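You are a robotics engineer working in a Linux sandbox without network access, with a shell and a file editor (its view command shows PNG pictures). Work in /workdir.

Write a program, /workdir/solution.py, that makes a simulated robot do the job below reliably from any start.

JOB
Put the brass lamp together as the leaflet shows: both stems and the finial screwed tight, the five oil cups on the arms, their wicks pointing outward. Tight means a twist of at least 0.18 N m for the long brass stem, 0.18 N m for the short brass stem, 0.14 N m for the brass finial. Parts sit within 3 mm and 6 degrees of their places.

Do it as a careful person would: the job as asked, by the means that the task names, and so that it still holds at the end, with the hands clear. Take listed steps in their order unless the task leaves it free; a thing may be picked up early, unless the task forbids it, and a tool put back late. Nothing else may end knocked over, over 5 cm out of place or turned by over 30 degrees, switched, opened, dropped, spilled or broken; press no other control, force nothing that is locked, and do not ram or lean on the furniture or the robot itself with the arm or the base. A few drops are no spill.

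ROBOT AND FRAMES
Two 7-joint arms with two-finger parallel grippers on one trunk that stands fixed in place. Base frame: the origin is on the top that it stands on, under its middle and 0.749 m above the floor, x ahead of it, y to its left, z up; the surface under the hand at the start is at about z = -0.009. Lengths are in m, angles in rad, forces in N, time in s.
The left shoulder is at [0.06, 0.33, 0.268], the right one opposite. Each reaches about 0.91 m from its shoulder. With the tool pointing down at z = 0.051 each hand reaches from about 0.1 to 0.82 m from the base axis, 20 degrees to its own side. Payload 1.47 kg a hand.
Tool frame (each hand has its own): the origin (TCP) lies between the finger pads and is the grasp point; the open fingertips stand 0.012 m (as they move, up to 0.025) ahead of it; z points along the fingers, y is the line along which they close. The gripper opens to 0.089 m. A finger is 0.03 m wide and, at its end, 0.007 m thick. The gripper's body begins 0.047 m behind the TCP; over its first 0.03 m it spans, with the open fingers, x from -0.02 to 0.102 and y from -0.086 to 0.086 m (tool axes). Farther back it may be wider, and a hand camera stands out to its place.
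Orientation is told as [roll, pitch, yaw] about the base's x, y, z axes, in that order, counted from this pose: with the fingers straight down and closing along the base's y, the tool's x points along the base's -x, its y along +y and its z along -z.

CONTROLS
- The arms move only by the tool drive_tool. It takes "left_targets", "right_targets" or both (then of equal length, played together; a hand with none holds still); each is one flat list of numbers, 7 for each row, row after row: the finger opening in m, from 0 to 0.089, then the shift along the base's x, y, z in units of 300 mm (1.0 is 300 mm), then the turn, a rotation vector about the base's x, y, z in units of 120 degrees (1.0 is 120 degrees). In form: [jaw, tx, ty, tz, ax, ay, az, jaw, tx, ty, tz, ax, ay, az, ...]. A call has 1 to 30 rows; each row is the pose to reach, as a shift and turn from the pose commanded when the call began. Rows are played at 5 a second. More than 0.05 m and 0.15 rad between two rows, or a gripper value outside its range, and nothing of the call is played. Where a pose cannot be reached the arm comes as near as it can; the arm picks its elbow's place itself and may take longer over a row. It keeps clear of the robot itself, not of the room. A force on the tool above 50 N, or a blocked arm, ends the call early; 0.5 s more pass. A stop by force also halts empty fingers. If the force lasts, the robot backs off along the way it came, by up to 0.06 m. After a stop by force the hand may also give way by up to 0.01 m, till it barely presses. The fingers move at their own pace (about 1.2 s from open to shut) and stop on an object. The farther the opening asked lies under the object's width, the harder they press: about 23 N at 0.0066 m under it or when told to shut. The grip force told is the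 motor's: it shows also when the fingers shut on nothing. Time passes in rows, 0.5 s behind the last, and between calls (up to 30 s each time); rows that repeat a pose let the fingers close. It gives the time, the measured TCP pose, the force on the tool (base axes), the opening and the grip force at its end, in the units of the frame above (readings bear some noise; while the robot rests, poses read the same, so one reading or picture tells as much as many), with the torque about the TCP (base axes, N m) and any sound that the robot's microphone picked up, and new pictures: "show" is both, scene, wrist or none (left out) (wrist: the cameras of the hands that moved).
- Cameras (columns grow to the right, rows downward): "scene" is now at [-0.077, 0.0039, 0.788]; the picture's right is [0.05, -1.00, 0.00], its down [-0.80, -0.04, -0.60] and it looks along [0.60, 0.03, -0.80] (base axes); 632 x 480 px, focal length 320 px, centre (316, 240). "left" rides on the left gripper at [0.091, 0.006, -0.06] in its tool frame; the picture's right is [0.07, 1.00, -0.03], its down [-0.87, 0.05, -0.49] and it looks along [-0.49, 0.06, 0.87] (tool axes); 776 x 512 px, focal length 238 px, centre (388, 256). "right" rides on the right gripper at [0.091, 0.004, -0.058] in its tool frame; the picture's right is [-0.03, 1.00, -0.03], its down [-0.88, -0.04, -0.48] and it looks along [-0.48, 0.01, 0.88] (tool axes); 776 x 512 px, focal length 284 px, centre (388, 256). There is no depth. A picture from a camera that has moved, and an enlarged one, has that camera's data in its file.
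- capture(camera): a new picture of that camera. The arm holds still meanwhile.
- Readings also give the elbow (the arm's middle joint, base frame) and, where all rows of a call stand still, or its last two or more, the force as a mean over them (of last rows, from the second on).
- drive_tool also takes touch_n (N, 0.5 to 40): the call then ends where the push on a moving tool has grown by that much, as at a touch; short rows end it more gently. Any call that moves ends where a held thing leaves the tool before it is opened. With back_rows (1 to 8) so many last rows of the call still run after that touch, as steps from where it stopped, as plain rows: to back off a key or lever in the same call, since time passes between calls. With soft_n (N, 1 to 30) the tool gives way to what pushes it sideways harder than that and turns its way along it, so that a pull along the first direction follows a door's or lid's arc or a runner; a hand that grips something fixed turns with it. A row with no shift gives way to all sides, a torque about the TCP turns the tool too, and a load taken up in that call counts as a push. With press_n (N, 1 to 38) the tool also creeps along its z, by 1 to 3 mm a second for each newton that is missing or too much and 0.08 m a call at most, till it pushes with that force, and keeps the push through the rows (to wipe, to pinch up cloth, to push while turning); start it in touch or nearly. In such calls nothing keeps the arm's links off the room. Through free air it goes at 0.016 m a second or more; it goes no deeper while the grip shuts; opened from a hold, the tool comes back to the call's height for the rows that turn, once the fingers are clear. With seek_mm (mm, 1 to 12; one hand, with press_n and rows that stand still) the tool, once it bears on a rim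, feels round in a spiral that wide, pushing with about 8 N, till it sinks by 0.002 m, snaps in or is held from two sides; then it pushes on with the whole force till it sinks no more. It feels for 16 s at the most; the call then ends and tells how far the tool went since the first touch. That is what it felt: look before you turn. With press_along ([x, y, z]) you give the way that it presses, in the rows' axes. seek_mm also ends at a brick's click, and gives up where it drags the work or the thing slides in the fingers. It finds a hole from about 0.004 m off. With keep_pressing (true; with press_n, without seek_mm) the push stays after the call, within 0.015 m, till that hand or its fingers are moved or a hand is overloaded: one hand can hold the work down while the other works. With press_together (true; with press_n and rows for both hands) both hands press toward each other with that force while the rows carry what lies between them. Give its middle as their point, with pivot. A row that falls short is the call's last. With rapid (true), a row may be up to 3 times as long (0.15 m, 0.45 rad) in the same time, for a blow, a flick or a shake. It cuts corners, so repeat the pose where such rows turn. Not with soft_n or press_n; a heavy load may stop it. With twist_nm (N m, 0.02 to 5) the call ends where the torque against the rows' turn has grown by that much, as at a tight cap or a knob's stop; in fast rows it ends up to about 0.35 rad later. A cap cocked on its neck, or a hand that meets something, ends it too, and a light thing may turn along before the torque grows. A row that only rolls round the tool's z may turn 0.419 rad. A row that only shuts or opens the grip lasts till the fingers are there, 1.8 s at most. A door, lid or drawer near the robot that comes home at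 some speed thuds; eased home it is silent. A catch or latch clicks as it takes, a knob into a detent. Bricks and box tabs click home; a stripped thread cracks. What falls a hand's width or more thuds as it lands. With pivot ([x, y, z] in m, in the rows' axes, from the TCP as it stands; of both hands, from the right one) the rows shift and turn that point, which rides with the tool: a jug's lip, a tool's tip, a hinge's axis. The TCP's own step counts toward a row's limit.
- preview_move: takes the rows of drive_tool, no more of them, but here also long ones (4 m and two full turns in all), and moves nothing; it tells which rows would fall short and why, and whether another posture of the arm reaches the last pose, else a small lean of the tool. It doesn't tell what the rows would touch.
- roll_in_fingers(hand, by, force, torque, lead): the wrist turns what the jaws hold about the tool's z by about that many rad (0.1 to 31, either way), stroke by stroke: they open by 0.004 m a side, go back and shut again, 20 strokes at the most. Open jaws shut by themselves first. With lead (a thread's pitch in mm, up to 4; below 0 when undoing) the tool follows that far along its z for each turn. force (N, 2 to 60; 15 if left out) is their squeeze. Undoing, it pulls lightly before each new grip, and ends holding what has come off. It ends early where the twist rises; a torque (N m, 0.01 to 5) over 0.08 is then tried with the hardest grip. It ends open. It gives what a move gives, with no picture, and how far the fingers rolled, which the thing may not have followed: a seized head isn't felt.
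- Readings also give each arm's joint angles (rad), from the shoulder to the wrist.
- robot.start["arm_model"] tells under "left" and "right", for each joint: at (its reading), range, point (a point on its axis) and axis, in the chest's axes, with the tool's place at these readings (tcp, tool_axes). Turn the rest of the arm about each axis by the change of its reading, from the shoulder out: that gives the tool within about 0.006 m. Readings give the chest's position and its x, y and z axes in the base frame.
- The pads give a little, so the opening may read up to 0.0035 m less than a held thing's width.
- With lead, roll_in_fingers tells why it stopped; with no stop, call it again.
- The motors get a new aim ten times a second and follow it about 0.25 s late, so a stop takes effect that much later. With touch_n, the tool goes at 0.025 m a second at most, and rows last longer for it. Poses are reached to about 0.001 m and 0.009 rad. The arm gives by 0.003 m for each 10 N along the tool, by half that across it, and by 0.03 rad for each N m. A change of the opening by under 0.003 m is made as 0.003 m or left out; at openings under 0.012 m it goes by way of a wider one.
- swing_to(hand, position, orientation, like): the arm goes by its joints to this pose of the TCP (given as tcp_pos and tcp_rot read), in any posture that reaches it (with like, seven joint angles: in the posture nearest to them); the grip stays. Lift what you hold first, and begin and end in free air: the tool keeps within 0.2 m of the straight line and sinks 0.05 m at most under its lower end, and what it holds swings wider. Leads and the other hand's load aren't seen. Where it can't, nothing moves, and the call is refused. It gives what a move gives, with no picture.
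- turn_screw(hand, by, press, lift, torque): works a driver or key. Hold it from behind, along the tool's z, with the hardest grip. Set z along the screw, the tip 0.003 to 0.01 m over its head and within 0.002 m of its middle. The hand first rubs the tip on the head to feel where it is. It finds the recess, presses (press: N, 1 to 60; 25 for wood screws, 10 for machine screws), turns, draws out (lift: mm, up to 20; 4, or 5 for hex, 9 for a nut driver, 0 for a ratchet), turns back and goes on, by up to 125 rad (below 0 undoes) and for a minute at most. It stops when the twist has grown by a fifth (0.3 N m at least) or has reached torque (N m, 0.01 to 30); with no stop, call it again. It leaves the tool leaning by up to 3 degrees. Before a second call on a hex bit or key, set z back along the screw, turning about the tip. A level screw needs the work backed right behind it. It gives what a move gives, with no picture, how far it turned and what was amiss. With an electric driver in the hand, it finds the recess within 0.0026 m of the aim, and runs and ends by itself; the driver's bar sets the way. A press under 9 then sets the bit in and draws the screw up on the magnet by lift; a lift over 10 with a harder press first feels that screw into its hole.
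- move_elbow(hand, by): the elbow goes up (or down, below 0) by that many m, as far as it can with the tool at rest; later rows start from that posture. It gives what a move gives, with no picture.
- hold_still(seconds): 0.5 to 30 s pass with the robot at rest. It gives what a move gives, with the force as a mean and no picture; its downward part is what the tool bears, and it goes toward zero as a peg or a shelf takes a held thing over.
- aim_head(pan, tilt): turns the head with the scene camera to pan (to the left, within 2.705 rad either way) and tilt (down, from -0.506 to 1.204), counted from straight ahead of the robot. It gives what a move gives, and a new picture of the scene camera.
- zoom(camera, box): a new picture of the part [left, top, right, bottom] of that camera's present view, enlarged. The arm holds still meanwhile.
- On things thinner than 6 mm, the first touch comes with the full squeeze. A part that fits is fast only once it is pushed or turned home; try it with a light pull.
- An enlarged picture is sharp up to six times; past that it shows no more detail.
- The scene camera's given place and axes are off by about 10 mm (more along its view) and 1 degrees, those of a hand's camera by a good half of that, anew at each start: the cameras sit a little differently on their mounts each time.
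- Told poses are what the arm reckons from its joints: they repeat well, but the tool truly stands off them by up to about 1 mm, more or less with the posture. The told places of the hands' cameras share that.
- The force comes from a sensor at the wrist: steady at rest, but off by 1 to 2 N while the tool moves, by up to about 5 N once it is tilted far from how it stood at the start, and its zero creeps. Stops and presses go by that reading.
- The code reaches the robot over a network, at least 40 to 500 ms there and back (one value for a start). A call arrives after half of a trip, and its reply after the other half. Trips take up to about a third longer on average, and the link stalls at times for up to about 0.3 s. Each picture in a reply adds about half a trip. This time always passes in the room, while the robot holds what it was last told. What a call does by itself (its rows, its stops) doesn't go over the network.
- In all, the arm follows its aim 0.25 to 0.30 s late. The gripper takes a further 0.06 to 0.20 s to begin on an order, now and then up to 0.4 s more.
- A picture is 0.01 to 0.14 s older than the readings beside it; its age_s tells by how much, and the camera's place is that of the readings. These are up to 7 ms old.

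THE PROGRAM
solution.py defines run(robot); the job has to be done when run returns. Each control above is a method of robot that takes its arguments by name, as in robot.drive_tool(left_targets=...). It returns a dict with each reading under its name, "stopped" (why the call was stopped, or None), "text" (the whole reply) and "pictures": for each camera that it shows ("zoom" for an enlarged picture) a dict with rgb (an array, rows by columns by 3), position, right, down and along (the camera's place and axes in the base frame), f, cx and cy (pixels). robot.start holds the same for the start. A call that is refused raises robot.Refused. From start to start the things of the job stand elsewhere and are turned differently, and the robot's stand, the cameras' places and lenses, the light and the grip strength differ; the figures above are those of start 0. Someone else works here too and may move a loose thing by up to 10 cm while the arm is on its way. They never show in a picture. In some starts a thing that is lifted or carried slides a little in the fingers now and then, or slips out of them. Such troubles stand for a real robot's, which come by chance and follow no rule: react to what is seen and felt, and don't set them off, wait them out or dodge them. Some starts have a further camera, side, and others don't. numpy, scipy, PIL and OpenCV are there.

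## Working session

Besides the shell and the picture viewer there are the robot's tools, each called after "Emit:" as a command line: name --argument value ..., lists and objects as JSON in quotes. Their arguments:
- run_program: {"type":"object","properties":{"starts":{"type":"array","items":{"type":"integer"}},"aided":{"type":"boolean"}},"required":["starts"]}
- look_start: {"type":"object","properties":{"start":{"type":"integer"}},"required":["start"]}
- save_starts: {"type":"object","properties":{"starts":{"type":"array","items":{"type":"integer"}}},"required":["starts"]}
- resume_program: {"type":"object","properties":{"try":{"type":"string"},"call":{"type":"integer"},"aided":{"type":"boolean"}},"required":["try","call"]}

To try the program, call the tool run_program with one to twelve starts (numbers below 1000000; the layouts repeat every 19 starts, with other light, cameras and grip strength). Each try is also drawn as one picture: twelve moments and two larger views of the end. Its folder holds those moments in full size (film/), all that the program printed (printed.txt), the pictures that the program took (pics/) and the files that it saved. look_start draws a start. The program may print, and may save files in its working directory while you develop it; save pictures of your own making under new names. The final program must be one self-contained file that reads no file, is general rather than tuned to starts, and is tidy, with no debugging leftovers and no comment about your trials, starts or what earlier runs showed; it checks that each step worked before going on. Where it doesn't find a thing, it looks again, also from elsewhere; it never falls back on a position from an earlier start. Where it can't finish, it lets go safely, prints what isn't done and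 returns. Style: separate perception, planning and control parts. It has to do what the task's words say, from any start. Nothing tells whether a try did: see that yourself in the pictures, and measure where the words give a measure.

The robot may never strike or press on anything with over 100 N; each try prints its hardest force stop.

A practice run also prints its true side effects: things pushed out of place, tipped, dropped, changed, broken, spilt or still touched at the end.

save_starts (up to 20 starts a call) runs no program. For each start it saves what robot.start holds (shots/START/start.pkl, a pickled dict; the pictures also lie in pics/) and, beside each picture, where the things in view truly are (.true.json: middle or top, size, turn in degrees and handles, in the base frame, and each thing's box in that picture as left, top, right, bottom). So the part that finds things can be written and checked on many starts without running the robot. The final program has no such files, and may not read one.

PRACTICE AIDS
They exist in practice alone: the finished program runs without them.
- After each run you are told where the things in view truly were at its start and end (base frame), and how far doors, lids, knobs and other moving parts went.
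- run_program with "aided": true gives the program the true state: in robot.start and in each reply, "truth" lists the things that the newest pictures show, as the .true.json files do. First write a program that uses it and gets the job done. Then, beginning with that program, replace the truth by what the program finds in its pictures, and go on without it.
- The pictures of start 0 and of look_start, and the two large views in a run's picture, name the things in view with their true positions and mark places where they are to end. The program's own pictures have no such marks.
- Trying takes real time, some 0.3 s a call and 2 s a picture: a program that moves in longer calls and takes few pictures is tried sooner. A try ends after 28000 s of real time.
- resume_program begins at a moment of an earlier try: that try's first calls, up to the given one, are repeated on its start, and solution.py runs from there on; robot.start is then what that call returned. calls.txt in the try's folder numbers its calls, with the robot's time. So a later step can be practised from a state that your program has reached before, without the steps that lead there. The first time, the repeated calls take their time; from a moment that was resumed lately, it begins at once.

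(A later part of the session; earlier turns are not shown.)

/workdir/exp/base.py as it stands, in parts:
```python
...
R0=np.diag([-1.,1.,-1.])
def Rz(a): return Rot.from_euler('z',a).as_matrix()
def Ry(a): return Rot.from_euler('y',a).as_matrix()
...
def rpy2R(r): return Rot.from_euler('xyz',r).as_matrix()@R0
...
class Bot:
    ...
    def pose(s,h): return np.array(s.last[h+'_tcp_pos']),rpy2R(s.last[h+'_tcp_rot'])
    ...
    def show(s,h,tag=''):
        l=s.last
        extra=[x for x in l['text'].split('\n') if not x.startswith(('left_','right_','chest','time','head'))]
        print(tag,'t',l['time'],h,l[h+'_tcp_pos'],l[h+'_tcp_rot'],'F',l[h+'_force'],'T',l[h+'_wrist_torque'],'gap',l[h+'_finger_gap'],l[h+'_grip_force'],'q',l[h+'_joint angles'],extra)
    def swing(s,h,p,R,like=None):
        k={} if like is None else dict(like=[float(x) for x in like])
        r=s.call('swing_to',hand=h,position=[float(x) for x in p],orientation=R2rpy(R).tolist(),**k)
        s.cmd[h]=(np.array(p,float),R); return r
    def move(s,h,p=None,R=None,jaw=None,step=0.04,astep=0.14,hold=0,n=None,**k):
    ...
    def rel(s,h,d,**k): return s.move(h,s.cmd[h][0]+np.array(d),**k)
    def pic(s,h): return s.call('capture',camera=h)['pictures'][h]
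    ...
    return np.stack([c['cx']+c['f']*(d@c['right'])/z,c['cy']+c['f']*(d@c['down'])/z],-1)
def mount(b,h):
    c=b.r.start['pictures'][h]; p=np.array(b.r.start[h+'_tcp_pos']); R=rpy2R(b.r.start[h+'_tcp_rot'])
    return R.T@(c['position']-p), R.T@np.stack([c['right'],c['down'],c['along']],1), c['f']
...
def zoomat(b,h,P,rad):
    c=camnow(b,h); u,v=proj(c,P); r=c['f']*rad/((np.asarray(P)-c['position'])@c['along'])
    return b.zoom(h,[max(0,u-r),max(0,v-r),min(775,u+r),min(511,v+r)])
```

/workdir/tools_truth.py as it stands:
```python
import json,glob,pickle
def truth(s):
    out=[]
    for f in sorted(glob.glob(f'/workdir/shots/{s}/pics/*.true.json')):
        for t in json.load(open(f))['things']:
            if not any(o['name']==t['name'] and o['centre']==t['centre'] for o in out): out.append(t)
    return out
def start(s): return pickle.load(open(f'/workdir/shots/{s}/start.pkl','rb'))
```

```bash
cd /workdir; python3 -c "
from tools_truth import *
import numpy as np
for s in range(19,60):
    T=truth(s); g=lambda n:[t for t in T if n in t['name']]
    f=lambda t:'%d,%d/%d'%(t['centre'][0]*100,t['centre'][1]*100,t['tilt'])
    try: print('%2d'%s,'k%.2f'%(g('stem tray')[0]['size'][1]/0.28),'ft',f(g('foot')[0]),'L',f(g('long')[0]),'S',f(g('short')[0]),'F',f(g('finial')[0]),'W',f(g('wheel')[0]),'D',f(g('dish')[0]),'C',f(g('collar')[0]),'cup',f(g('oil')[-1]),max(t['tilt'] for t in g('oil')[:4]),'lf',f(g('leaflet')[0]),len(T))
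    except Exception as e: print(s,e)
"
```

```text
19 k0.95 ft 54,8/0 L 47,-6/89 S 53,-12/92 F 69,-6/90 W 59,38/0 D 56,-21/0 C 69,-18/0 cup 40,26/53 0 lf 25,3/0 16
20 k1.01 ft 61,5/0 L 57,-8/88 S 68,-17/91 F 45,-8/97 W 56,38/0 D 56,-27/0 C 66,-25/0 cup 41,25/47 0 lf 26,1/0 15
21 k0.97 ft 68,1/0 L 45,-12/89 S 52,-27/92 F 59,-17/97 W 59,29/0 D 50,-40/0 C 64,-38/0 cup 50,21/0 0 lf 25,-2/0 16
22 k0.93 ft 49,2/0 L 40,-11/89 S 50,-11/92 F 53,-24/97 W 59,30/0 D 46,-32/0 C 57,-35/0 cup 45,24/32 0 lf 22,12/0 16
23 k1.01 ft 51,0/0 L 61,-13/89 S 54,-26/91 F 46,-16/97 W 54,34/1 D 42,-41/0 C 57,-39/0 cup 33,14/53 0 lf 19,0/0 16
24 k1.03 ft 62,10/0 L 47,-6/89 S 67,-15/92 F 58,-11/97 W 54,37/0 D 51,-28/0 C 66,-25/0 cup 39,29/53 0 lf 24,7/0 15
25 k1.03 ft 50,2/0 L 43,-9/89 S 57,-21/92 F 63,-20/97 W 55,42/1 D 48,-28/0 C 63,-29/0 cup 40,27/54 1 lf 25,1/0 15
26 k0.94 ft 58,3/0 L 38,-8/89 S 53,-17/91 F 59,-6/97 W 54,39/1 D 46,-28/0 C 57,-29/0 cup 40,22/65 0 lf 19,-6/0 16
27 k1.01 ft 52,13/0 L 49,0/89 S 51,-2/92 F 40,-5/97 W 44,45/0 D 52,-25/0 C 68,-21/0 cup 35,37/0 0 lf 21,2/0 16
28 k0.95 ft 62,0/0 L 61,-12/89 S 58,-20/91 F 46,-10/97 W 63,29/0 D 50,-35/0 C 65,-33/0 cup 46,25/53 0 lf 24,5/0 16
29 k1.03 ft 57,2/0 L 47,-10/89 S 54,-23/0 F 48,-30/97 W 53,33/0 D 37,-33/0 C 51,-37/0 cup 36,25/53 0 lf 19,5/0 16
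30 k1.03 ft 57,9/0 L 64,-18/89 S 61,-5/92 F 53,-1/97 W 48,50/4 D 52,-29/0 C 62,-23/0 cup 33,28/91 0 lf 21,1/0 16
31 k1.01 ft 46,-3/0 L 55,-18/0 S 39,-15/92 F 51,-37/97 W 47,25/0 D 41,-43/0 C 56,-42/0 cup 36,29/53 0 lf 17,0/0 15
32 k1.03 ft 59,9/0 L 45,-3/89 S 65,-20/92 F 59,-2/97 W 57,36/0 D 49,-26/0 C 65,-27/0 cup 45,35/47 0 lf 25,-1/0 16
33 k1.03 ft 63,2/0 L 64,-24/89 S 44,-13/92 F 59,-29/97 W 56,34/0 D 52,-38/0 C 65,-30/0 cup 47,33/53 0 lf 26,7/0 16
34 k0.99 ft 52,-1/0 L 42,-12/89 S 55,-26/92 F 60,-15/97 W 50,37/1 D 44,-35/0 C 59,-35/0 cup 44,14/53 0 lf 20,0/0 16
35 k1.03 ft 60,0/0 L 47,-11/89 S 58,-27/92 F 55,-13/97 W 52,33/0 D 42,-37/0 C 55,-34/0 cup 40,23/24 0 lf 20,-4/0 16
36 k1.03 ft 58,-1/0 L 42,2/89 S 41,-9/92 F 58,-25/97 W 41,30/0 D 49,-31/0 C 61,-29/0 cup 33,19/53 0 lf 18,0/0 16
37 k1.03 ft 53,1/0 L 55,-12/89 S 41,-9/92 F 51,-26/97 W 65,36/1 D 46,-35/0 C 61,-34/0 cup 47,25/47 0 lf 22,-2/0 15
38 k0.95 ft 54,8/0 L 47,-6/89 S 53,-12/92 F 69,-6/90 W 59,38/0 D 56,-21/0 C 69,-18/0 cup 40,26/53 0 lf 25,3/0 16
39 k1.01 ft 61,5/0 L 57,-8/88 S 68,-17/91 F 45,-8/97 W 56,38/0 D 56,-27/0 C 66,-25/0 cup 41,25/47 0 lf 26,1/0 15
40 k0.97 ft 68,1/0 L 45,-12/89 S 52,-27/92 F 59,-17/97 W 59,29/0 D 50,-40/0 C 64,-38/0 cup 50,21/0 0 lf 25,-2/0 16
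41 k0.93 ft 49,2/0 L 40,-11/89 S 50,-11/92 F 53,-24/97 W 59,30/0 D 46,-32/0 C 57,-35/0 cup 45,24/32 0 lf 22,12/0 15
42 k1.01 ft 51,0/0 L 61,-13/89 S 54,-26/91 F 46,-16/97 W 54,34/1 D 42,-41/0 C 57,-39/0 cup 33,14/53 0 lf 19,0/0 16
43 k1.03 ft 62,10/0 L 47,-6/89 S 67,-15/92 F 58,-11/97 W 54,37/0 D 51,-28/0 C 66,-25/0 cup 39,29/53 0 lf 24,7/0 15
44 k1.03 ft 50,2/0 L 43,-9/89 S 57,-21/92 F 63,-20/97 W 55,42/1 D 48,-28/0 C 63,-29/0 cup 40,27/54 1 lf 25,1/0 16
45 k0.94 ft 58,3/0 L 38,-8/89 S 53,-17/91 F 59,-6/97 W 54,39/1 D 46,-28/0 C 57,-29/0 cup 40,22/65 0 lf 19,-6/0 16
46 k1.01 ft 52,13/0 L 49,0/89 S 51,-2/92 F 40,-5/97 W 44,45/0 D 52,-25/0 C 68,-21/0 cup 35,37/0 0 lf 21,2/0 16
47 k0.95 ft 62,0/0 L 61,-12/89 S 58,-20/91 F 46,-10/97 W 63,29/0 D 50,-35/0 C 65,-33/0 cup 46,25/53 0 lf 24,5/0 15
48 k1.03 ft 57,2/0 L 47,-10/89 S 54,-23/0 F 48,-30/97 W 53,33/0 D 37,-33/0 C 51,-37/0 cup 36,25/53 0 lf 19,5/0 15
49 k1.03 ft 57,9/0 L 64,-18/89 S 61,-5/92 F 53,-1/97 W 48,50/4 D 52,-29/0 C 62,-24/0 cup 33,28/91 0 lf 21,1/0 15
50 k1.01 ft 46,-3/0 L 55,-18/0 S 39,-15/92 F 51,-37/97 W 47,25/0 D 41,-43/0 C 56,-42/0 cup 36,29/53 0 lf 17,0/0 16
51 k1.03 ft 59,9/0 L 45,-3/89 S 65,-20/92 F 59,-2/97 W 57,36/0 D 49,-26/0 C 65,-27/0 cup 45,35/47 0 lf 25,-1/0 16
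52 k1.03 ft 63,2/0 L 64,-24/89 S 44,-13/92 F 59,-29/97 W 56,34/0 D 52,-38/0 C 65,-30/0 cup 47,33/53 0 lf 26,7/0 16
53 k0.99 ft 52,-1/0 L 42,-12/89 S 55,-26/92 F 60,-15/97 W 50,37/1 D 44,-35/0 C 59,-35/0 cup 44,14/53 0 lf 20,0/0 16
54 k1.03 ft 60,0/0 L 47,-11/89 S 58,-27/92 F 55,-13/97 W 52,32/0 D 42,-37/0 C 55,-34/0 cup 40,23/24 0 lf 20,-4/0 16
55 k1.03 ft 58,-1/0 L 42,2/89 S 41,-9/92 F 58,-25/97 W 41,30/0 D 49,-31/0 C 61,-29/0 cup 33,19/53 0 lf 18,0/0 16
56 k1.03 ft 53,1/0 L 55,-12/89 S 41,-9/92 F 51,-26/97 W 65,36/1 D 46,-35/0 C 61,-34/0 cup 47,25/47 0 lf 22,-2/0 16
57 k0.95 ft 54,8/0 L 47,-6/89 S 53,-12/92 F 69,-6/90 W 59,38/0 D 56,-21/0 C 69,-18/0 cup 40,26/53 0 lf 25,3/0 15
58 k1.01 ft 61,5/0 L 57,-8/88 S 68,-17/91 F 45,-8/97 W 56,38/0 D 56,-27/0 C 66,-25/0 cup 41,25/47 0 lf 26,1/0 16
59 k0.97 ft 68,1/0 L 45,-12/89 S 52,-27/92 F 59,-17/97 W 59,29/0 D 50,-40/0 C 64,-38/0 cup 50,21/0 0 lf 25,-2/0 16
```

```bash
cd /workdir; cat >> exp/base.py <<'E'
class Kin:
    def __init__(s,start,h):
        m=start['arm_model'][h]; s.q0=np.array(m['at']); s.lim=np.array(m['range'])
        C=np.array(start['chest axes']).T; c=np.array(start['chest position'])
        s.pt=np.array(m['point'])@C.T+c; s.ax=np.array(m['axis'])@C.T; s.ax/=np.linalg.norm(s.ax,axis=1)[:,None]
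        s.tcp=C@m['tcp']+c; s.R=C@np.array(m['tool_axes']).T
    def fk(s,q):
        Rs=Rot.from_rotvec(s.ax*(np.asarray(q)-s.q0)[:,None]).as_matrix()
        R=np.eye(3); t=np.zeros(3); P=np.zeros((7,3)); A=np.zeros((7,3))
        for i in range(7):
            P[i]=R@s.pt[i]+t; A[i]=R@s.ax[i]; R=R@Rs[i]; t=P[i]-R@s.pt[i]
        return R@s.tcp+t,R@s.R,P,A
    def ik(s,p,R,q,pull=0.3,it=60):
        q=np.array(q,float)
        for _ in range(it):
            x,Rc,P,A=s.fk(q); e=np.r_[p-x,0.3*Rot.from_matrix(R@Rc.T).as_rotvec()]
            J=np.vstack([np.cross(A,x-P).T,0.3*A.T]); Ji=J.T@np.linalg.inv(J@J.T+1e-4*np.eye(6))
            n=np.zeros(7); n[2]=-pull*q[2]
            d=Ji@e+n-Ji@(J@n); d*=min(1,0.4/max(1e-9,abs(d).max())); q=q+d
            if abs(d).max()<1e-4: break
        return q,np.linalg.norm(e)
    def solve(s,p,R):
        az=np.arctan2(*(p-s.pt[0])[1::-1])*np.sign(s.ax[0][2])
        q,e=s.ik(p,R,[az,0.4,0,1.5,0,1.1,0]); q=(q+np.pi)%(2*np.pi)-np.pi
        return q if e<1e-3 and (q>s.lim[:,0]+.03).all() and (q<s.lim[:,1]-.03).all() else None
E
cat > exp/e2.py <<'E'
def run(robot):
    b=Bot(robot); T=robot.start['truth']; K={h:Kin(robot.start,h) for h in ('left','right')}
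    out=[]; log=[]
    def rec(h,tag,c): out.append(dict(h=h,tag=tag,cam=c,pose=b.pose(h),q=b.last[h+'_joint angles'],gap=b.last[h+'_finger_gap']))
    def mv(h,p,R):
        q0=b.last[h+'_joint angles']; c0=b.cmd[h]; b.move(h,p,R); b.show(h); log.append((h,q0,c0,(p,R),b.last[h+'_joint angles']))
    for h,sg in (('right',-1),('left',1)):
        mv(h,np.array([0.48,sg*0.33,0.32]),R0)
        p=np.array([0.45,sg*0.33,0.30]); R=Rz(np.pi)@R0
        b.swing(h,p,R,K[h].solve(p,R)); b.show(h,'sw')
    for h,sg in (('right',-1),('left',1)):
        c=np.array([0.56,0.03+sg*0.22,0.])
        for yaw,dz,dx,dy,tl in [(0,.22,0,0,0),(0.9,.15,0,0,0),(1.8,.10,0,0,0.2),(2.3,.18,0,0,-0.2),(0.2,.08,0.03,0,0),(-0.9,.12,0,0,-0.3),(-1.8,.16,0,0,0),(-2.3,.09,0,0,0.2),(0,.15,-0.08,0,0.4),(0,.15,0.1,0,-0.2)]:
            mv(h,c+[dx,dy,dz],Rz(np.pi+yaw)@Ry(tl)@R0); rec(h,'cal',b.pic(h))
        mv(h,np.array([0.45,sg*0.40,0.30]),Rz(np.pi)@R0)
    pickle.dump(dict(start=robot.start,shots=out,log=log),open('data.pkl','wb'))
E
cat exp/base.py exp/e2.py > solution.py
```

```text
(no output)
```

Emit:
run_program --starts '[1]' --aided true

```text
start 1: the program ran to its end; ended at 67 s after 46 calls; force stops 0; side effects: none; picture: runs/006_start1/film.png
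truly, at the start (base frame, m): brass lamp foot middle [0.612, 0.05, 0.034], turned -73.0 degrees; brass drip dish middle [0.562, -0.278, 0.01], turned 146.0 degrees; brass collar middle [0.661, -0.253, 0.007], turned 5.0 degrees; brass arm wheel middle [0.57, 0.386, 0.009], turned 18.0 degrees; brass oil cup middle [0.704, 0.24, 0.019], turned -89.0 degrees; brass oil cup middle [0.648, 0.276, 0.019], turned -89.0 degrees; brass oil cup middle [0.593, 0.239, 0.019], turned -89.0 degrees; brass oil cup middle [0.537, 0.275, 0.019], turned -89.0 degrees; brass oil cup middle [0.412, 0.253, 0.005], turned 178.0 degrees; long brass stem middle [0.578, -0.088, 0.013], turned 105.0 degrees; short brass stem middle [0.683, -0.172, 0.014], turned 23.0 degrees; brass finial middle [0.452, -0.081, 0.008], turned -28.0 degrees; brass lamp leaflet middle [0.265, 0.018, 0.129], turned 97.0 degrees; red stem tray middle [0.595, -0.234, 0.004], turned 111.0 degrees; red cup tray middle [0.592, 0.337, 0.006], turned 91.0 degrees; teal t-shirt middle [0.325, 0.593, 0.028], its own corners (two of the hem, then the upper outer ends) [[0.319, 0.672, -0.002], [0.329, 0.6, -0.003], [0.228, 0.542, -0.003], [0.401, 0.649, -0.003]], the middle of its top edge [0.305, 0.509, 0.001], 20% lying open
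truly, at the end (base frame, m): brass lamp foot middle [0.612, 0.05, 0.034], turned -73.0 degrees; brass drip dish middle [0.562, -0.278, 0.01], turned 146.0 degrees; brass collar middle [0.661, -0.253, 0.007], turned 5.0 degrees; brass arm wheel middle [0.57, 0.386, 0.009], turned 18.0 degrees; brass oil cup middle [0.704, 0.24, 0.019], turned -89.0 degrees; brass oil cup middle [0.648, 0.276, 0.019], turned -89.0 degrees; brass oil cup middle [0.593, 0.239, 0.019], turned -89.0 degrees; brass oil cup middle [0.537, 0.275, 0.019], turned -89.0 degrees; brass oil cup middle [0.412, 0.253, 0.005], turned 178.0 degrees; long brass stem middle [0.578, -0.088, 0.013], turned 105.0 degrees; short brass stem middle [0.683, -0.172, 0.014], turned 23.0 degrees; brass finial middle [0.452, -0.081, 0.008], turned -28.0 degrees; red cup tray middle [0.592, 0.337, 0.006], turned 91.0 degrees; teal t-shirt middle [0.325, 0.593, 0.028], its own corners (two of the hem, then the upper outer ends) [[0.319, 0.672, -0.002], [0.329, 0.6, -0.003], [0.228, 0.542, -0.003], [0.401, 0.649, -0.003]], the middle of its top edge [0.305, 0.509, 0.001], 20% lying open; red stem tray middle [0.595, -0.234, 0.004], turned 111.0 degrees
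gap 0.0888 0.1 q [0.112, 0.124, 0.045, 1.913, -0.003, 1.101, 0.162] ["left joints allow a turn about the tool's z of: [3.142, -2.793]"]
 t 44.0 left [0.5596, 0.2508, 0.1508] [0.004, 0.002, -2.242] F [0.2, -0.7, 0.1] T [0.08, 0.02, 0.01] gap 0.0888 0.0 q [0.173, 0.202, -0.016, 2.025, 0.005, 0.913, 1.052] ["left joints allow a turn about the tool's z of: [4.189, -2.094]"]
 t 46.1 left [0.56, 0.2507, 0.1004] [0.003, 0.197, -1.344] F [-0.2, -0.1, -0.2] T [0.03, -0.03, 0.0] gap 0.0888 0.1 q [0.356, 0.342, -0.141, 1.981, -0.168, 0.911, 2.128] ["left joints allow a turn about the tool's z of: [5.76, -1.047]"]
 t 47.9 left [0.5593, 0.2515, 0.1804] [0.0, -0.199, -0.845] F [0.1, 0.0, 0.3] T [0.01, 0.03, -0.01] gap 0.0888 0.0 q [0.267, 0.073, -0.157, 2.142, 0.204, 0.787, 2.272] ["left joints allow a turn about the tool's z of: [5.236, -0.698]"]
 t 51.8 left [0.5899, 0.2507, 0.0805] [-0.003, 0.002, -2.941] F [0.0, -0.1, 0.3] T [0.01, 0.0, 0.0] gap 0.0888 0.1 q [0.119, 0.405, 0.035, 1.958, -0.024, 0.778, 0.368] ["left joints allow a turn about the tool's z of: [4.014, -3.316]"]
 t 55.0 left [0.5599, 0.2504, 0.12] [0.0, -0.297, 2.243] F [-0.3, -0.1, -0.3] T [0.03, -0.05, -0.01] gap 0.0888 0.0 q [0.054, 0.424, 0.209, 1.784, -0.283, 1.199, -0.508] ["left joints allow a turn about the tool's z of: [2.967, -4.363]"]
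 t 57.1 left [0.5597, 0.2497, 0.1599] [-0.002, 0.002, 1.339] F [0.0, -0.4, -0.1] T [0.05, 0.01, -0.01] gap 0.0888 0.0 q [-0.176, 0.202, 0.353, 2.009, -0.082, 0.941, -1.585] ["left joints allow a turn about the tool's z of: [1.571, -4.712]"]
 t 58.6 left [0.5603, 0.25, 0.0901] [-0.001, 0.201, 0.839] F [0.1, -0.7, 0.0] T [0.09, 0.03, -0.02] gap 0.0888 0.0 q [-0.284, 0.41, 0.417, 1.95, 0.002, 0.93, -2.194] ["left joints allow a turn about the tool's z of: [1.571, -5.585]"]
 t 62.7 left [0.4799, 0.25, 0.1495] [0.0, 0.4, -3.141] F [0.2, 0.0, 0.2] T [0.01, 0.05, -0.01] gap 0.0888 0.1 q [-0.422, -0.276, 0.677, 2.674, 0.229, 0.302, 0.065] ["left joints allow a turn about the tool's z of: [3.491, -3.665]"]
 t 64.5 left [0.6601, 0.2501, 0.1499] [-0.002, -0.2, -3.136] F [0.0, -0.2, 0.1] T [0.03, -0.02, 0.0] gap 0.0888 0.1 q [-0.262, 0.808, 0.632, 1.199, -0.394, 1.463, 0.342] ["left joints allow a turn about the tool's z of: [3.665, -2.967]"]
 t 66.7 left [0.4496, 0.4001, 0.2998] [0.0, 0.005, 3.138] F [-0.2, 0.0, 0.0] T [0.02, -0.02, 0.0] gap 0.0888 0.0 q [-0.85, -0.349, 0.574, 2.126, 0.195, 1.312, -0.356] ["left joints allow a turn about the tool's z of: [2.793, -4.189]"]
```

```bash
cd /workdir; rm -f tmp/v.png; cat > tmp/a.py <<'E'
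import sys; sys.path.insert(0,'/workdir/exp')
from base import *
from PIL import Image
D=pickle.load(open('runs/006_start1/data.pkl','rb'))
K={h:Kin(D['start'],h) for h in ('left','right')}
for h,q0,c0,c1,q1 in D['log'][:14]:
    q=np.array(q0); rv=Rot.from_matrix(c1[1]@c0[1].T).as_rotvec()
    for f in np.linspace(0,1,20)[1:]:
        q,e=K[h].ik(c0[0]+f*(c1[0]-c0[0]),Rot.from_rotvec(rv*f).as_matrix()@c0[1],q,pull=0,it=5)
    print(h[0],np.round(q1,2),np.round(np.array(q1)-q,2))
S=D['shots']
Image.fromarray(np.vstack([np.hstack([S[i]['cam']['rgb'] for i in r]) for r in ((1,4),(11,14))])).save('tmp/v.png')
E
python3 tmp/a.py
```

```text
r [ 0.47 -0.22 -0.42  1.99 -0.09  1.35 -3.06] [ 0.62 -0.02 -0.55  0.   -0.12  0.    0.1 ]
l [ 0.83 -0.27 -0.72  1.98 -0.18  1.37 -2.98] [-0.01  0.01  0.   -0.    0.01  0.   -0.  ]
r [ 0.15  0.17  0.13  1.85 -0.03  1.12  0.29] [-0.  0.  0. -0. -0.  0. -0.]
r [ 0.08  0.25  0.2   1.96 -0.07  0.94 -0.58] [ 0.    0.   -0.   -0.01 -0.    0.    0.  ]
r [-0.13  0.35  0.36  2.02  0.11  0.8  -1.68] [-0.    0.    0.   -0.    0.    0.   -0.01]
r [-0.    0.17  0.36  2.   -0.31  0.92 -1.77] [ 0.    0.   -0.   -0.01  0.    0.01 -0.  ]
r [ 0.16  0.44  0.1   1.9  -0.06  0.8   0.1 ] [ 0.    0.   -0.   -0.    0.01  0.   -0.  ]
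r [0.16 0.39 0.   1.84 0.3  1.08 0.91] [-0. -0. -0.  0. -0.  0.  0.]
r [ 0.4   0.23 -0.14  1.96  0.04  0.95  2.04] [-0.   -0.    0.    0.    0.   -0.   -0.01]
r [ 0.5   0.46 -0.21  1.82 -0.01  1.04  2.61] [ 0.  0. -0. -0. -0.  0.  0.]
r [ 0.52 -0.17 -0.2   2.6  -0.46  0.35  0.73] [-0.01 -0.    0.01  0.    0.   -0.   -0.  ]
r [ 0.35  0.78 -0.22  1.13  0.19  1.45  0.13] [-0.    0.    0.   -0.01 -0.    0.    0.  ]
r [ 0.25 -0.3  -0.37  2.12 -0.11  1.31 -0.08] [-0.02  0.    0.02 -0.    0.01 -0.   -0.01]
l [ 0.11  0.12  0.04  1.91 -0.    1.1   0.16] [-0. -0.  0.  0.  0. -0. -0.]
```

View /workdir/tmp/v.png

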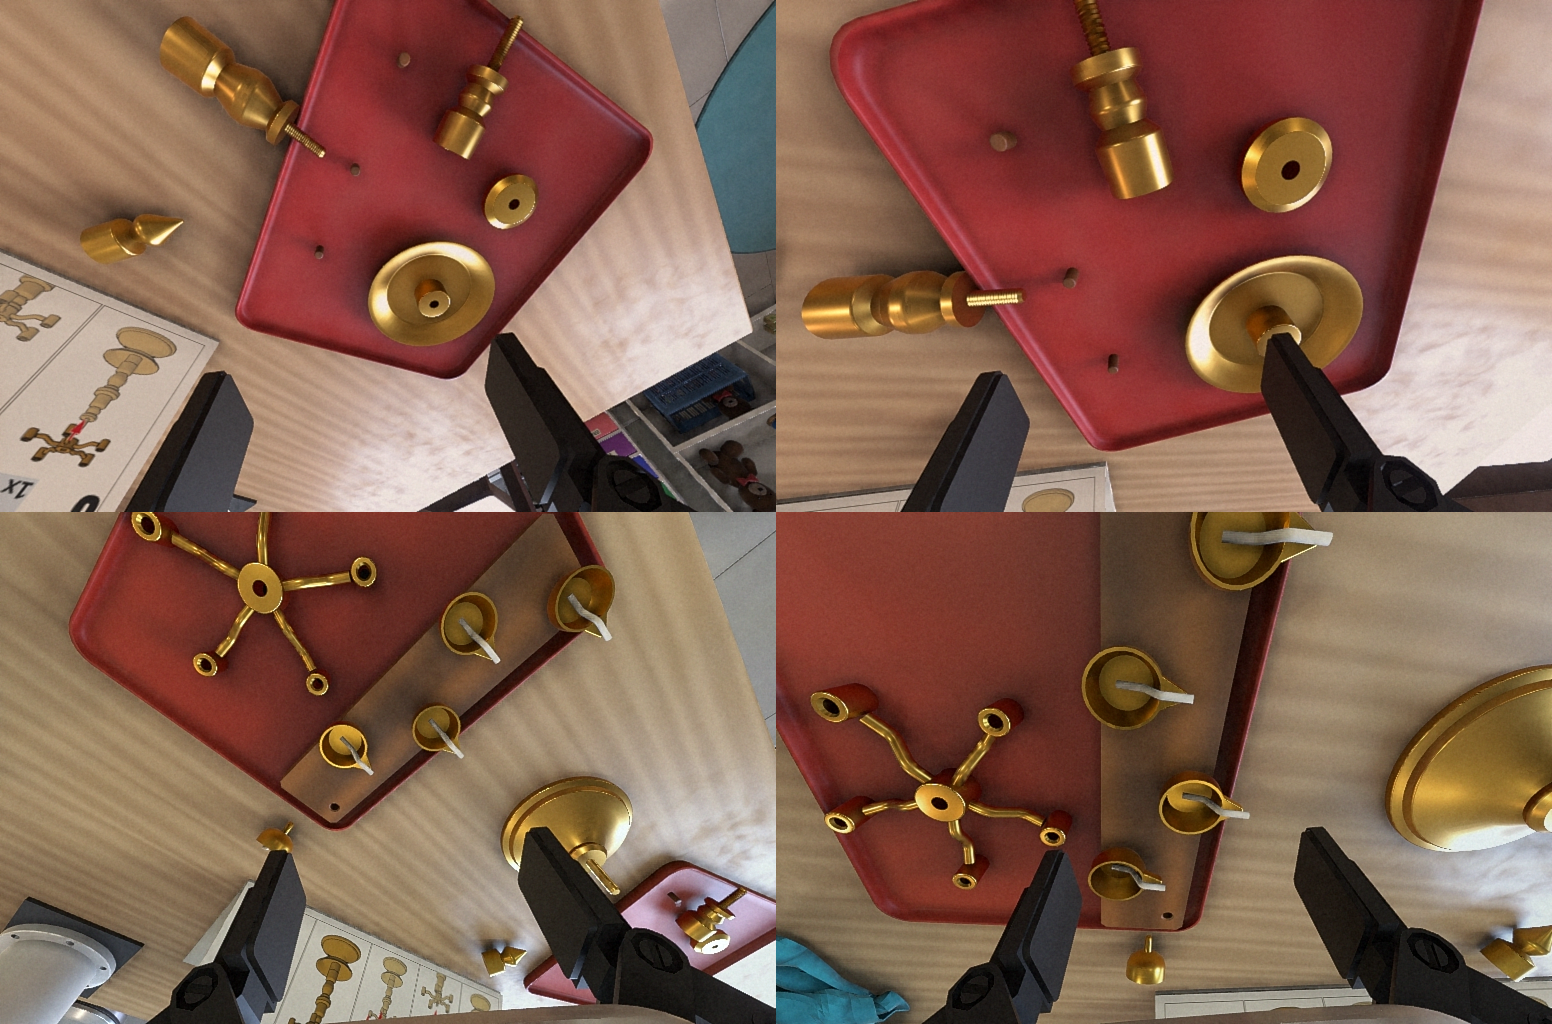

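```bash
cd /workdir; cat > exp/e3.py <<'E'
def run(robot):
    b=Bot(robot); T=robot.start['truth']
    out=[]
    def rec(h,tag,c): out.append(dict(h=h,tag=tag,cam=c,pose=b.pose(h),q=b.last[h+'_joint angles'],gap=b.last[h+'_finger_gap']))
    def camto(h,C,R):
        t,M,f=mount(b,h); b.move(h,np.array(C)-R@t,R)
    O=dict(foot=[.612,.05,.034],dish=[.562,-.278,.01],collar=[.661,-.253,.007],wheel=[.57,.386,.009],cup=[.593,.239,.022],loose=[.412,.253,.008],long=[.578,-.088,.013],short=[.683,-.172,.014],finial=[.452,-.081,.008])
    rad=dict(foot=.075,dish=.065,collar=.03,wheel=.08,cup=.032,loose=.032,long=.052,short=.046,finial=.035)
    h='right'; R=Rz(np.pi)@Ry(0.35)@R0
    for n in ('dish','collar','short','long','finial','foot'):
        camto(h,np.array(O[n])+[0.0,0,0.26 if n in('foot','finial') else .2],R if n!='finial' else Rz(np.pi)@R0); rec(h,n+'_top',zoomat(b,h,O[n],rad[n]))
    b.rel(h,[0,-.2,.05])
    R=Rz(np.pi/2)@Ry(-0.7)@R0
    camto(h,[0.58,-0.5,0.2],R); camto(h,[0.58,-0.5,0.05],R)
    for n in ('dish','collar'): rec(h,n+'_side',zoomat(b,h,O[n],rad[n]))
    camto(h,[0.60,-0.17,0.075],R); rec(h,'foot_side',zoomat(b,h,O['foot'],.07)); rec(h,'foot_stud',zoomat(b,h,[.612,.05,.05],.028))
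    b.rel(h,[0,-0.1,0.15])
    for g in (0.089,0.06,0.03,0.015,0.0):
        b.move(h,jaw=g); b.show(h); rec(h,'jaw%d'%(g*1000),b.pic(h))
    h='left'; R=Rz(np.pi)@Ry(0.35)@R0
    for n in ('wheel','cup','loose'):
        camto(h,np.array(O[n])+[0.0,0,.2],R if n!='loose' else Rz(np.pi)@R0); rec(h,n+'_top',zoomat(b,h,O[n],rad[n]))
    R=Rz(-np.pi/2)@Ry(-0.7)@R0
    camto(h,[0.57,0.6,0.2],R); camto(h,[0.57,0.6,0.05],R); rec(h,'wheel_side',zoomat(b,h,O['wheel'],.07))
    camto(h,[0.593,0.4,0.065],R); rec(h,'cup_side',zoomat(b,h,O['cup'],.03))
    camto(h,[0.5,0.4,0.12],R);camto(h,[0.412,0.39,0.12],R);camto(h,[0.412,0.39,0.06],R); rec(h,'loose_side',zoomat(b,h,O['loose'],.03))
    b.rel(h,[0.05,0,0.1])
    # the right hand seen from the left one
    b.move('right',[0.55,-0.05,0.2],Rz(np.pi)@R0,jaw=0.03)
    camto(h,[0.55,0.25,0.25],Rz(-np.pi/2)@Ry(-0.9)@R0)
    rec(h,'hand_a',zoomat(b,h,[0.55,-.05,0.3],.16)); out[-1]['other']=b.pose('right')
    b.move('right',[0.55,-0.05,0.2],Rz(np.pi/2)@R0,jaw=0.03)
    for g in (0.089,0.045,0.03,0.0):
        b.move('right',jaw=g); rec(h,'hand_%d'%(g*1000),zoomat(b,h,[0.55,-.05,0.26],.1)); out[-1]['other']=b.pose('right')
    pickle.dump(dict(start=robot.start,shots=out),open('data.pkl','wb'))
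E
cat exp/base.py exp/e3.py > solution.py
```

```text
(no output)
```

Emit:
resume_program --try "006_start1" --call 46 --aided true

```text
start 1: the program crashed; ended at 67 s after 0 calls; force stops 0; side effects: none; picture: runs/007_start1/film.png
truly, at the start (base frame, m): brass lamp foot middle [0.612, 0.05, 0.034], turned -73.0 degrees; brass drip dish middle [0.562, -0.278, 0.01], turned 146.0 degrees; brass collar middle [0.661, -0.253, 0.007], turned 5.0 degrees; brass arm wheel middle [0.57, 0.386, 0.009], turned 18.0 degrees; brass oil cup middle [0.704, 0.24, 0.019], turned -89.0 degrees; brass oil cup middle [0.648, 0.276, 0.019], turned -89.0 degrees; brass oil cup middle [0.593, 0.239, 0.019], turned -89.0 degrees; brass oil cup middle [0.537, 0.275, 0.019], turned -89.0 degrees; brass oil cup middle [0.412, 0.253, 0.005], turned 178.0 degrees; long brass stem middle [0.578, -0.088, 0.013], turned 105.0 degrees; short brass stem middle [0.683, -0.172, 0.014], turned 23.0 degrees; brass finial middle [0.452, -0.081, 0.008], turned -28.0 degrees; brass lamp leaflet middle [0.265, 0.018, 0.129], turned 97.0 degrees; red stem tray middle [0.595, -0.234, 0.004], turned 111.0 degrees; red cup tray middle [0.592, 0.337, 0.006], turned 91.0 degrees; teal t-shirt middle [0.325, 0.593, 0.028], its own corners (two of the hem, then the upper outer ends) [[0.319, 0.672, -0.002], [0.329, 0.6, -0.003], [0.228, 0.542, -0.003], [0.401, 0.649, -0.003]], the middle of its top edge [0.305, 0.509, 0.001], 20% lying open
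truly, at the end (base frame, m): brass lamp foot middle [0.612, 0.05, 0.034], turned -73.0 degrees; brass drip dish middle [0.562, -0.278, 0.01], turned 146.0 degrees; brass collar middle [0.661, -0.253, 0.007], turned 5.0 degrees; brass arm wheel middle [0.57, 0.386, 0.009], turned 18.0 degrees; brass oil cup middle [0.704, 0.24, 0.019], turned -89.0 degrees; brass oil cup middle [0.648, 0.276, 0.019], turned -89.0 degrees; brass oil cup middle [0.593, 0.239, 0.019], turned -89.0 degrees; brass oil cup middle [0.537, 0.275, 0.019], turned -89.0 degrees; brass oil cup middle [0.412, 0.253, 0.005], turned 178.0 degrees; long brass stem middle [0.578, -0.088, 0.013], turned 105.0 degrees; short brass stem middle [0.683, -0.172, 0.014], turned 23.0 degrees; brass finial middle [0.452, -0.081, 0.008], turned -28.0 degrees; red cup tray middle [0.592, 0.337, 0.006], turned 91.0 degrees; teal t-shirt middle [0.325, 0.593, 0.028], its own corners (two of the hem, then the upper outer ends) [[0.319, 0.672, -0.002], [0.329, 0.6, -0.003], [0.228, 0.542, -0.003], [0.401, 0.649, -0.003]], the middle of its top edge [0.305, 0.509, 0.001], 20% lying open; red stem tray middle [0.595, -0.234, 0.004], turned 111.0 degrees
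Traceback (most recent call last):
  File "solution.py", line 95, in run
    camto(h,np.array(O[n])+[0.0,0,0.26 if n in('foot','finial') else .2],R if n!='finial' else Rz(np.pi)@R0); rec(h,n+'_top',zoomat(b,h,O[n],rad[n]))
    ~~~~~^^^^^^^^^^^^^^^^^^^^^^^^^^^^^^^^^^^^^^^^^^^^^^^^^^^^^^^^^^^^^^^^^^^^^^^^^^^^^^^^^^^^^^^^^^^^^^^^^^^
  File "solution.py", line 90, in camto
    t,M,f=mount(b,h); b.move(h,np.array(C)-R@t,R)
          ~~~~~^^^^^
  File "solution.py", line 52, in mount
    c=b.r.start['pictures'][h]; p=np.array(b.r.start[h+'_tcp_pos']); R=rpy2R(b.r.start[h+'_tcp_rot'])
      ~~~~~~~~~~~~~~~~~~~~~^^^
KeyError: 'right'
```

```bash
cd /workdir; python3 - <<'E'
s=open('exp/base.py').read()
s=s.replace("""    c=b.r.start['pictures'][h]; p=np.array(b.r.start[h+'_tcp_pos']); R=rpy2R(b.r.start[h+'_tcp_rot'])
""","""    if h not in _M: _M[h]=(b.pic(h),b.pose(h))
    c,(p,R)=_M[h]
""").replace("def mount(b,h):","_M={}\ndef mount(b,h):")
open('exp/base.py','w').write(s)
s=open('exp/e3.py').read()
s=s.replace("    out=[]\n","    out=[]; print(list(robot.start))\n").replace("b.show(h); ","")
open('exp/e3.py','w').write(s)
E
cat exp/base.py exp/e3.py > solution.py
```

```text
(no output)
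```

Emit:
resume_program --try "006_start1" --call 46 --aided true

```text
start 1: the program ran to its end; ended at 125 s after 61 calls; force stops 0; side effects: none; picture: runs/008_start1/film.png
truly, at the start (base frame, m): brass lamp foot middle [0.612, 0.05, 0.034], turned -73.0 degrees; brass drip dish middle [0.562, -0.278, 0.01], turned 146.0 degrees; brass collar middle [0.661, -0.253, 0.007], turned 5.0 degrees; brass arm wheel middle [0.57, 0.386, 0.009], turned 18.0 degrees; brass oil cup middle [0.704, 0.24, 0.019], turned -89.0 degrees; brass oil cup middle [0.648, 0.276, 0.019], turned -89.0 degrees; brass oil cup middle [0.593, 0.239, 0.019], turned -89.0 degrees; brass oil cup middle [0.537, 0.275, 0.019], turned -89.0 degrees; brass oil cup middle [0.412, 0.253, 0.005], turned 178.0 degrees; long brass stem middle [0.578, -0.088, 0.013], turned 105.0 degrees; short brass stem middle [0.683, -0.172, 0.014], turned 23.0 degrees; brass finial middle [0.452, -0.081, 0.008], turned -28.0 degrees; brass lamp leaflet middle [0.265, 0.018, 0.129], turned 97.0 degrees; red stem tray middle [0.595, -0.234, 0.004], turned 111.0 degrees; red cup tray middle [0.592, 0.337, 0.006], turned 91.0 degrees; teal t-shirt middle [0.325, 0.593, 0.028], its own corners (two of the hem, then the upper outer ends) [[0.319, 0.672, -0.002], [0.329, 0.6, -0.003], [0.228, 0.542, -0.003], [0.401, 0.649, -0.003]], the middle of its top edge [0.305, 0.509, 0.001], 20% lying open
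truly, at the end (base frame, m): brass lamp foot middle [0.612, 0.05, 0.034], turned -73.0 degrees; brass drip dish middle [0.562, -0.278, 0.01], turned 146.0 degrees; brass collar middle [0.661, -0.253, 0.007], turned 5.0 degrees; brass arm wheel middle [0.57, 0.386, 0.009], turned 18.0 degrees; brass oil cup middle [0.704, 0.24, 0.019], turned -89.0 degrees; brass oil cup middle [0.648, 0.276, 0.019], turned -89.0 degrees; brass oil cup middle [0.593, 0.239, 0.019], turned -89.0 degrees; brass oil cup middle [0.537, 0.275, 0.019], turned -89.0 degrees; brass oil cup middle [0.412, 0.253, 0.005], turned 178.0 degrees; long brass stem middle [0.578, -0.088, 0.013], turned 105.0 degrees; short brass stem middle [0.683, -0.172, 0.014], turned 23.0 degrees; brass finial middle [0.452, -0.081, 0.008], turned -28.0 degrees; red stem tray middle [0.595, -0.234, 0.004], turned 111.0 degrees; brass lamp leaflet middle [0.265, 0.018, 0.129], turned 97.0 degrees; red cup tray middle [0.592, 0.337, 0.006], turned 91.0 degrees
['stopped', 'text', 'time', 'left_tcp_pos', 'left_tcp_rot', 'left_force', 'left_wrist_torque', 'left_finger_gap', 'left_grip_force', 'left_joint angles', 'left_elbow', 'right_tcp_pos', 'right_tcp_rot', 'right_force', 'right_wrist_torque', 'right_finger_gap', 'right_grip_force', 'right_joint angles', 'right_elbow', "left joints allow a turn about the tool's z of", 'chest position', 'chest axes', 'truth', 'pictures', 'arm_model']
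```

```bash
cd /workdir; rm -f tmp/v.png; cat >> tools_truth.py <<'E'
import numpy as np, cv2
from PIL import Image
def sheet(ims,cols,size=None,name='/workdir/tmp/v.png',labels=None):
    size=size or ims[0].shape[1::-1]
    if isinstance(size,int): size=(size,size)
    out=np.zeros((size[1]*-(-len(ims)//cols),size[0]*cols,3),np.uint8)
    for i,im in enumerate(ims):
        if im.ndim==2: im=np.dstack([im]*3)
        k=min(size[0]/im.shape[1],size[1]/im.shape[0]); im=cv2.resize(np.ascontiguousarray(im).astype(np.uint8),(min(size[0],round(im.shape[1]*k)),min(size[1],round(im.shape[0]*k))),interpolation=cv2.INTER_AREA if k<1 else cv2.INTER_CUBIC)
        if labels: cv2.putText(im,str(labels[i]),(3,14),0,0.45,(0,0,0),3); cv2.putText(im,str(labels[i]),(3,14),0,0.45,(255,255,255),1)
        y,x=i//cols*size[1],i%cols*size[0]; out[y:y+im.shape[0],x:x+im.shape[1]]=im
    Image.fromarray(out).save(name)
E
python3 -c "
from tools_truth import *
S=pickle.load(open('runs/008_start1/data.pkl','rb'))['shots']
print([(s['tag'],s['cam']['rgb'].shape[:2],s['cam']['f'],s['cam']['cx'],s['cam']['cy']) for s in S[:3]], S[0]['cam']['along'])
A=[s for s in S if s['tag'][:3] not in('jaw','han')]
sheet([s['cam']['rgb'] for s in A],4,390,labels=[s['tag'] for s in A])
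A=[s for s in S if s['tag'][:3] in('jaw','han') and s['tag'] not in ('jaw89','jaw60')]
sheet([s['cam']['rgb'] for s in A],4,390,labels=[s['tag'] for s in A],name='tmp/w.png')
"
```

```text
[('dish_top', (512, 776), 779.0, 447.3, 368.1), ('collar_top', (512, 776), 1680.3, 508.0, 497.0), ('short_top', (512, 776), 1100.0, 469.1, 418.1)] [-0.1519 -0.0556 -0.9869]
```

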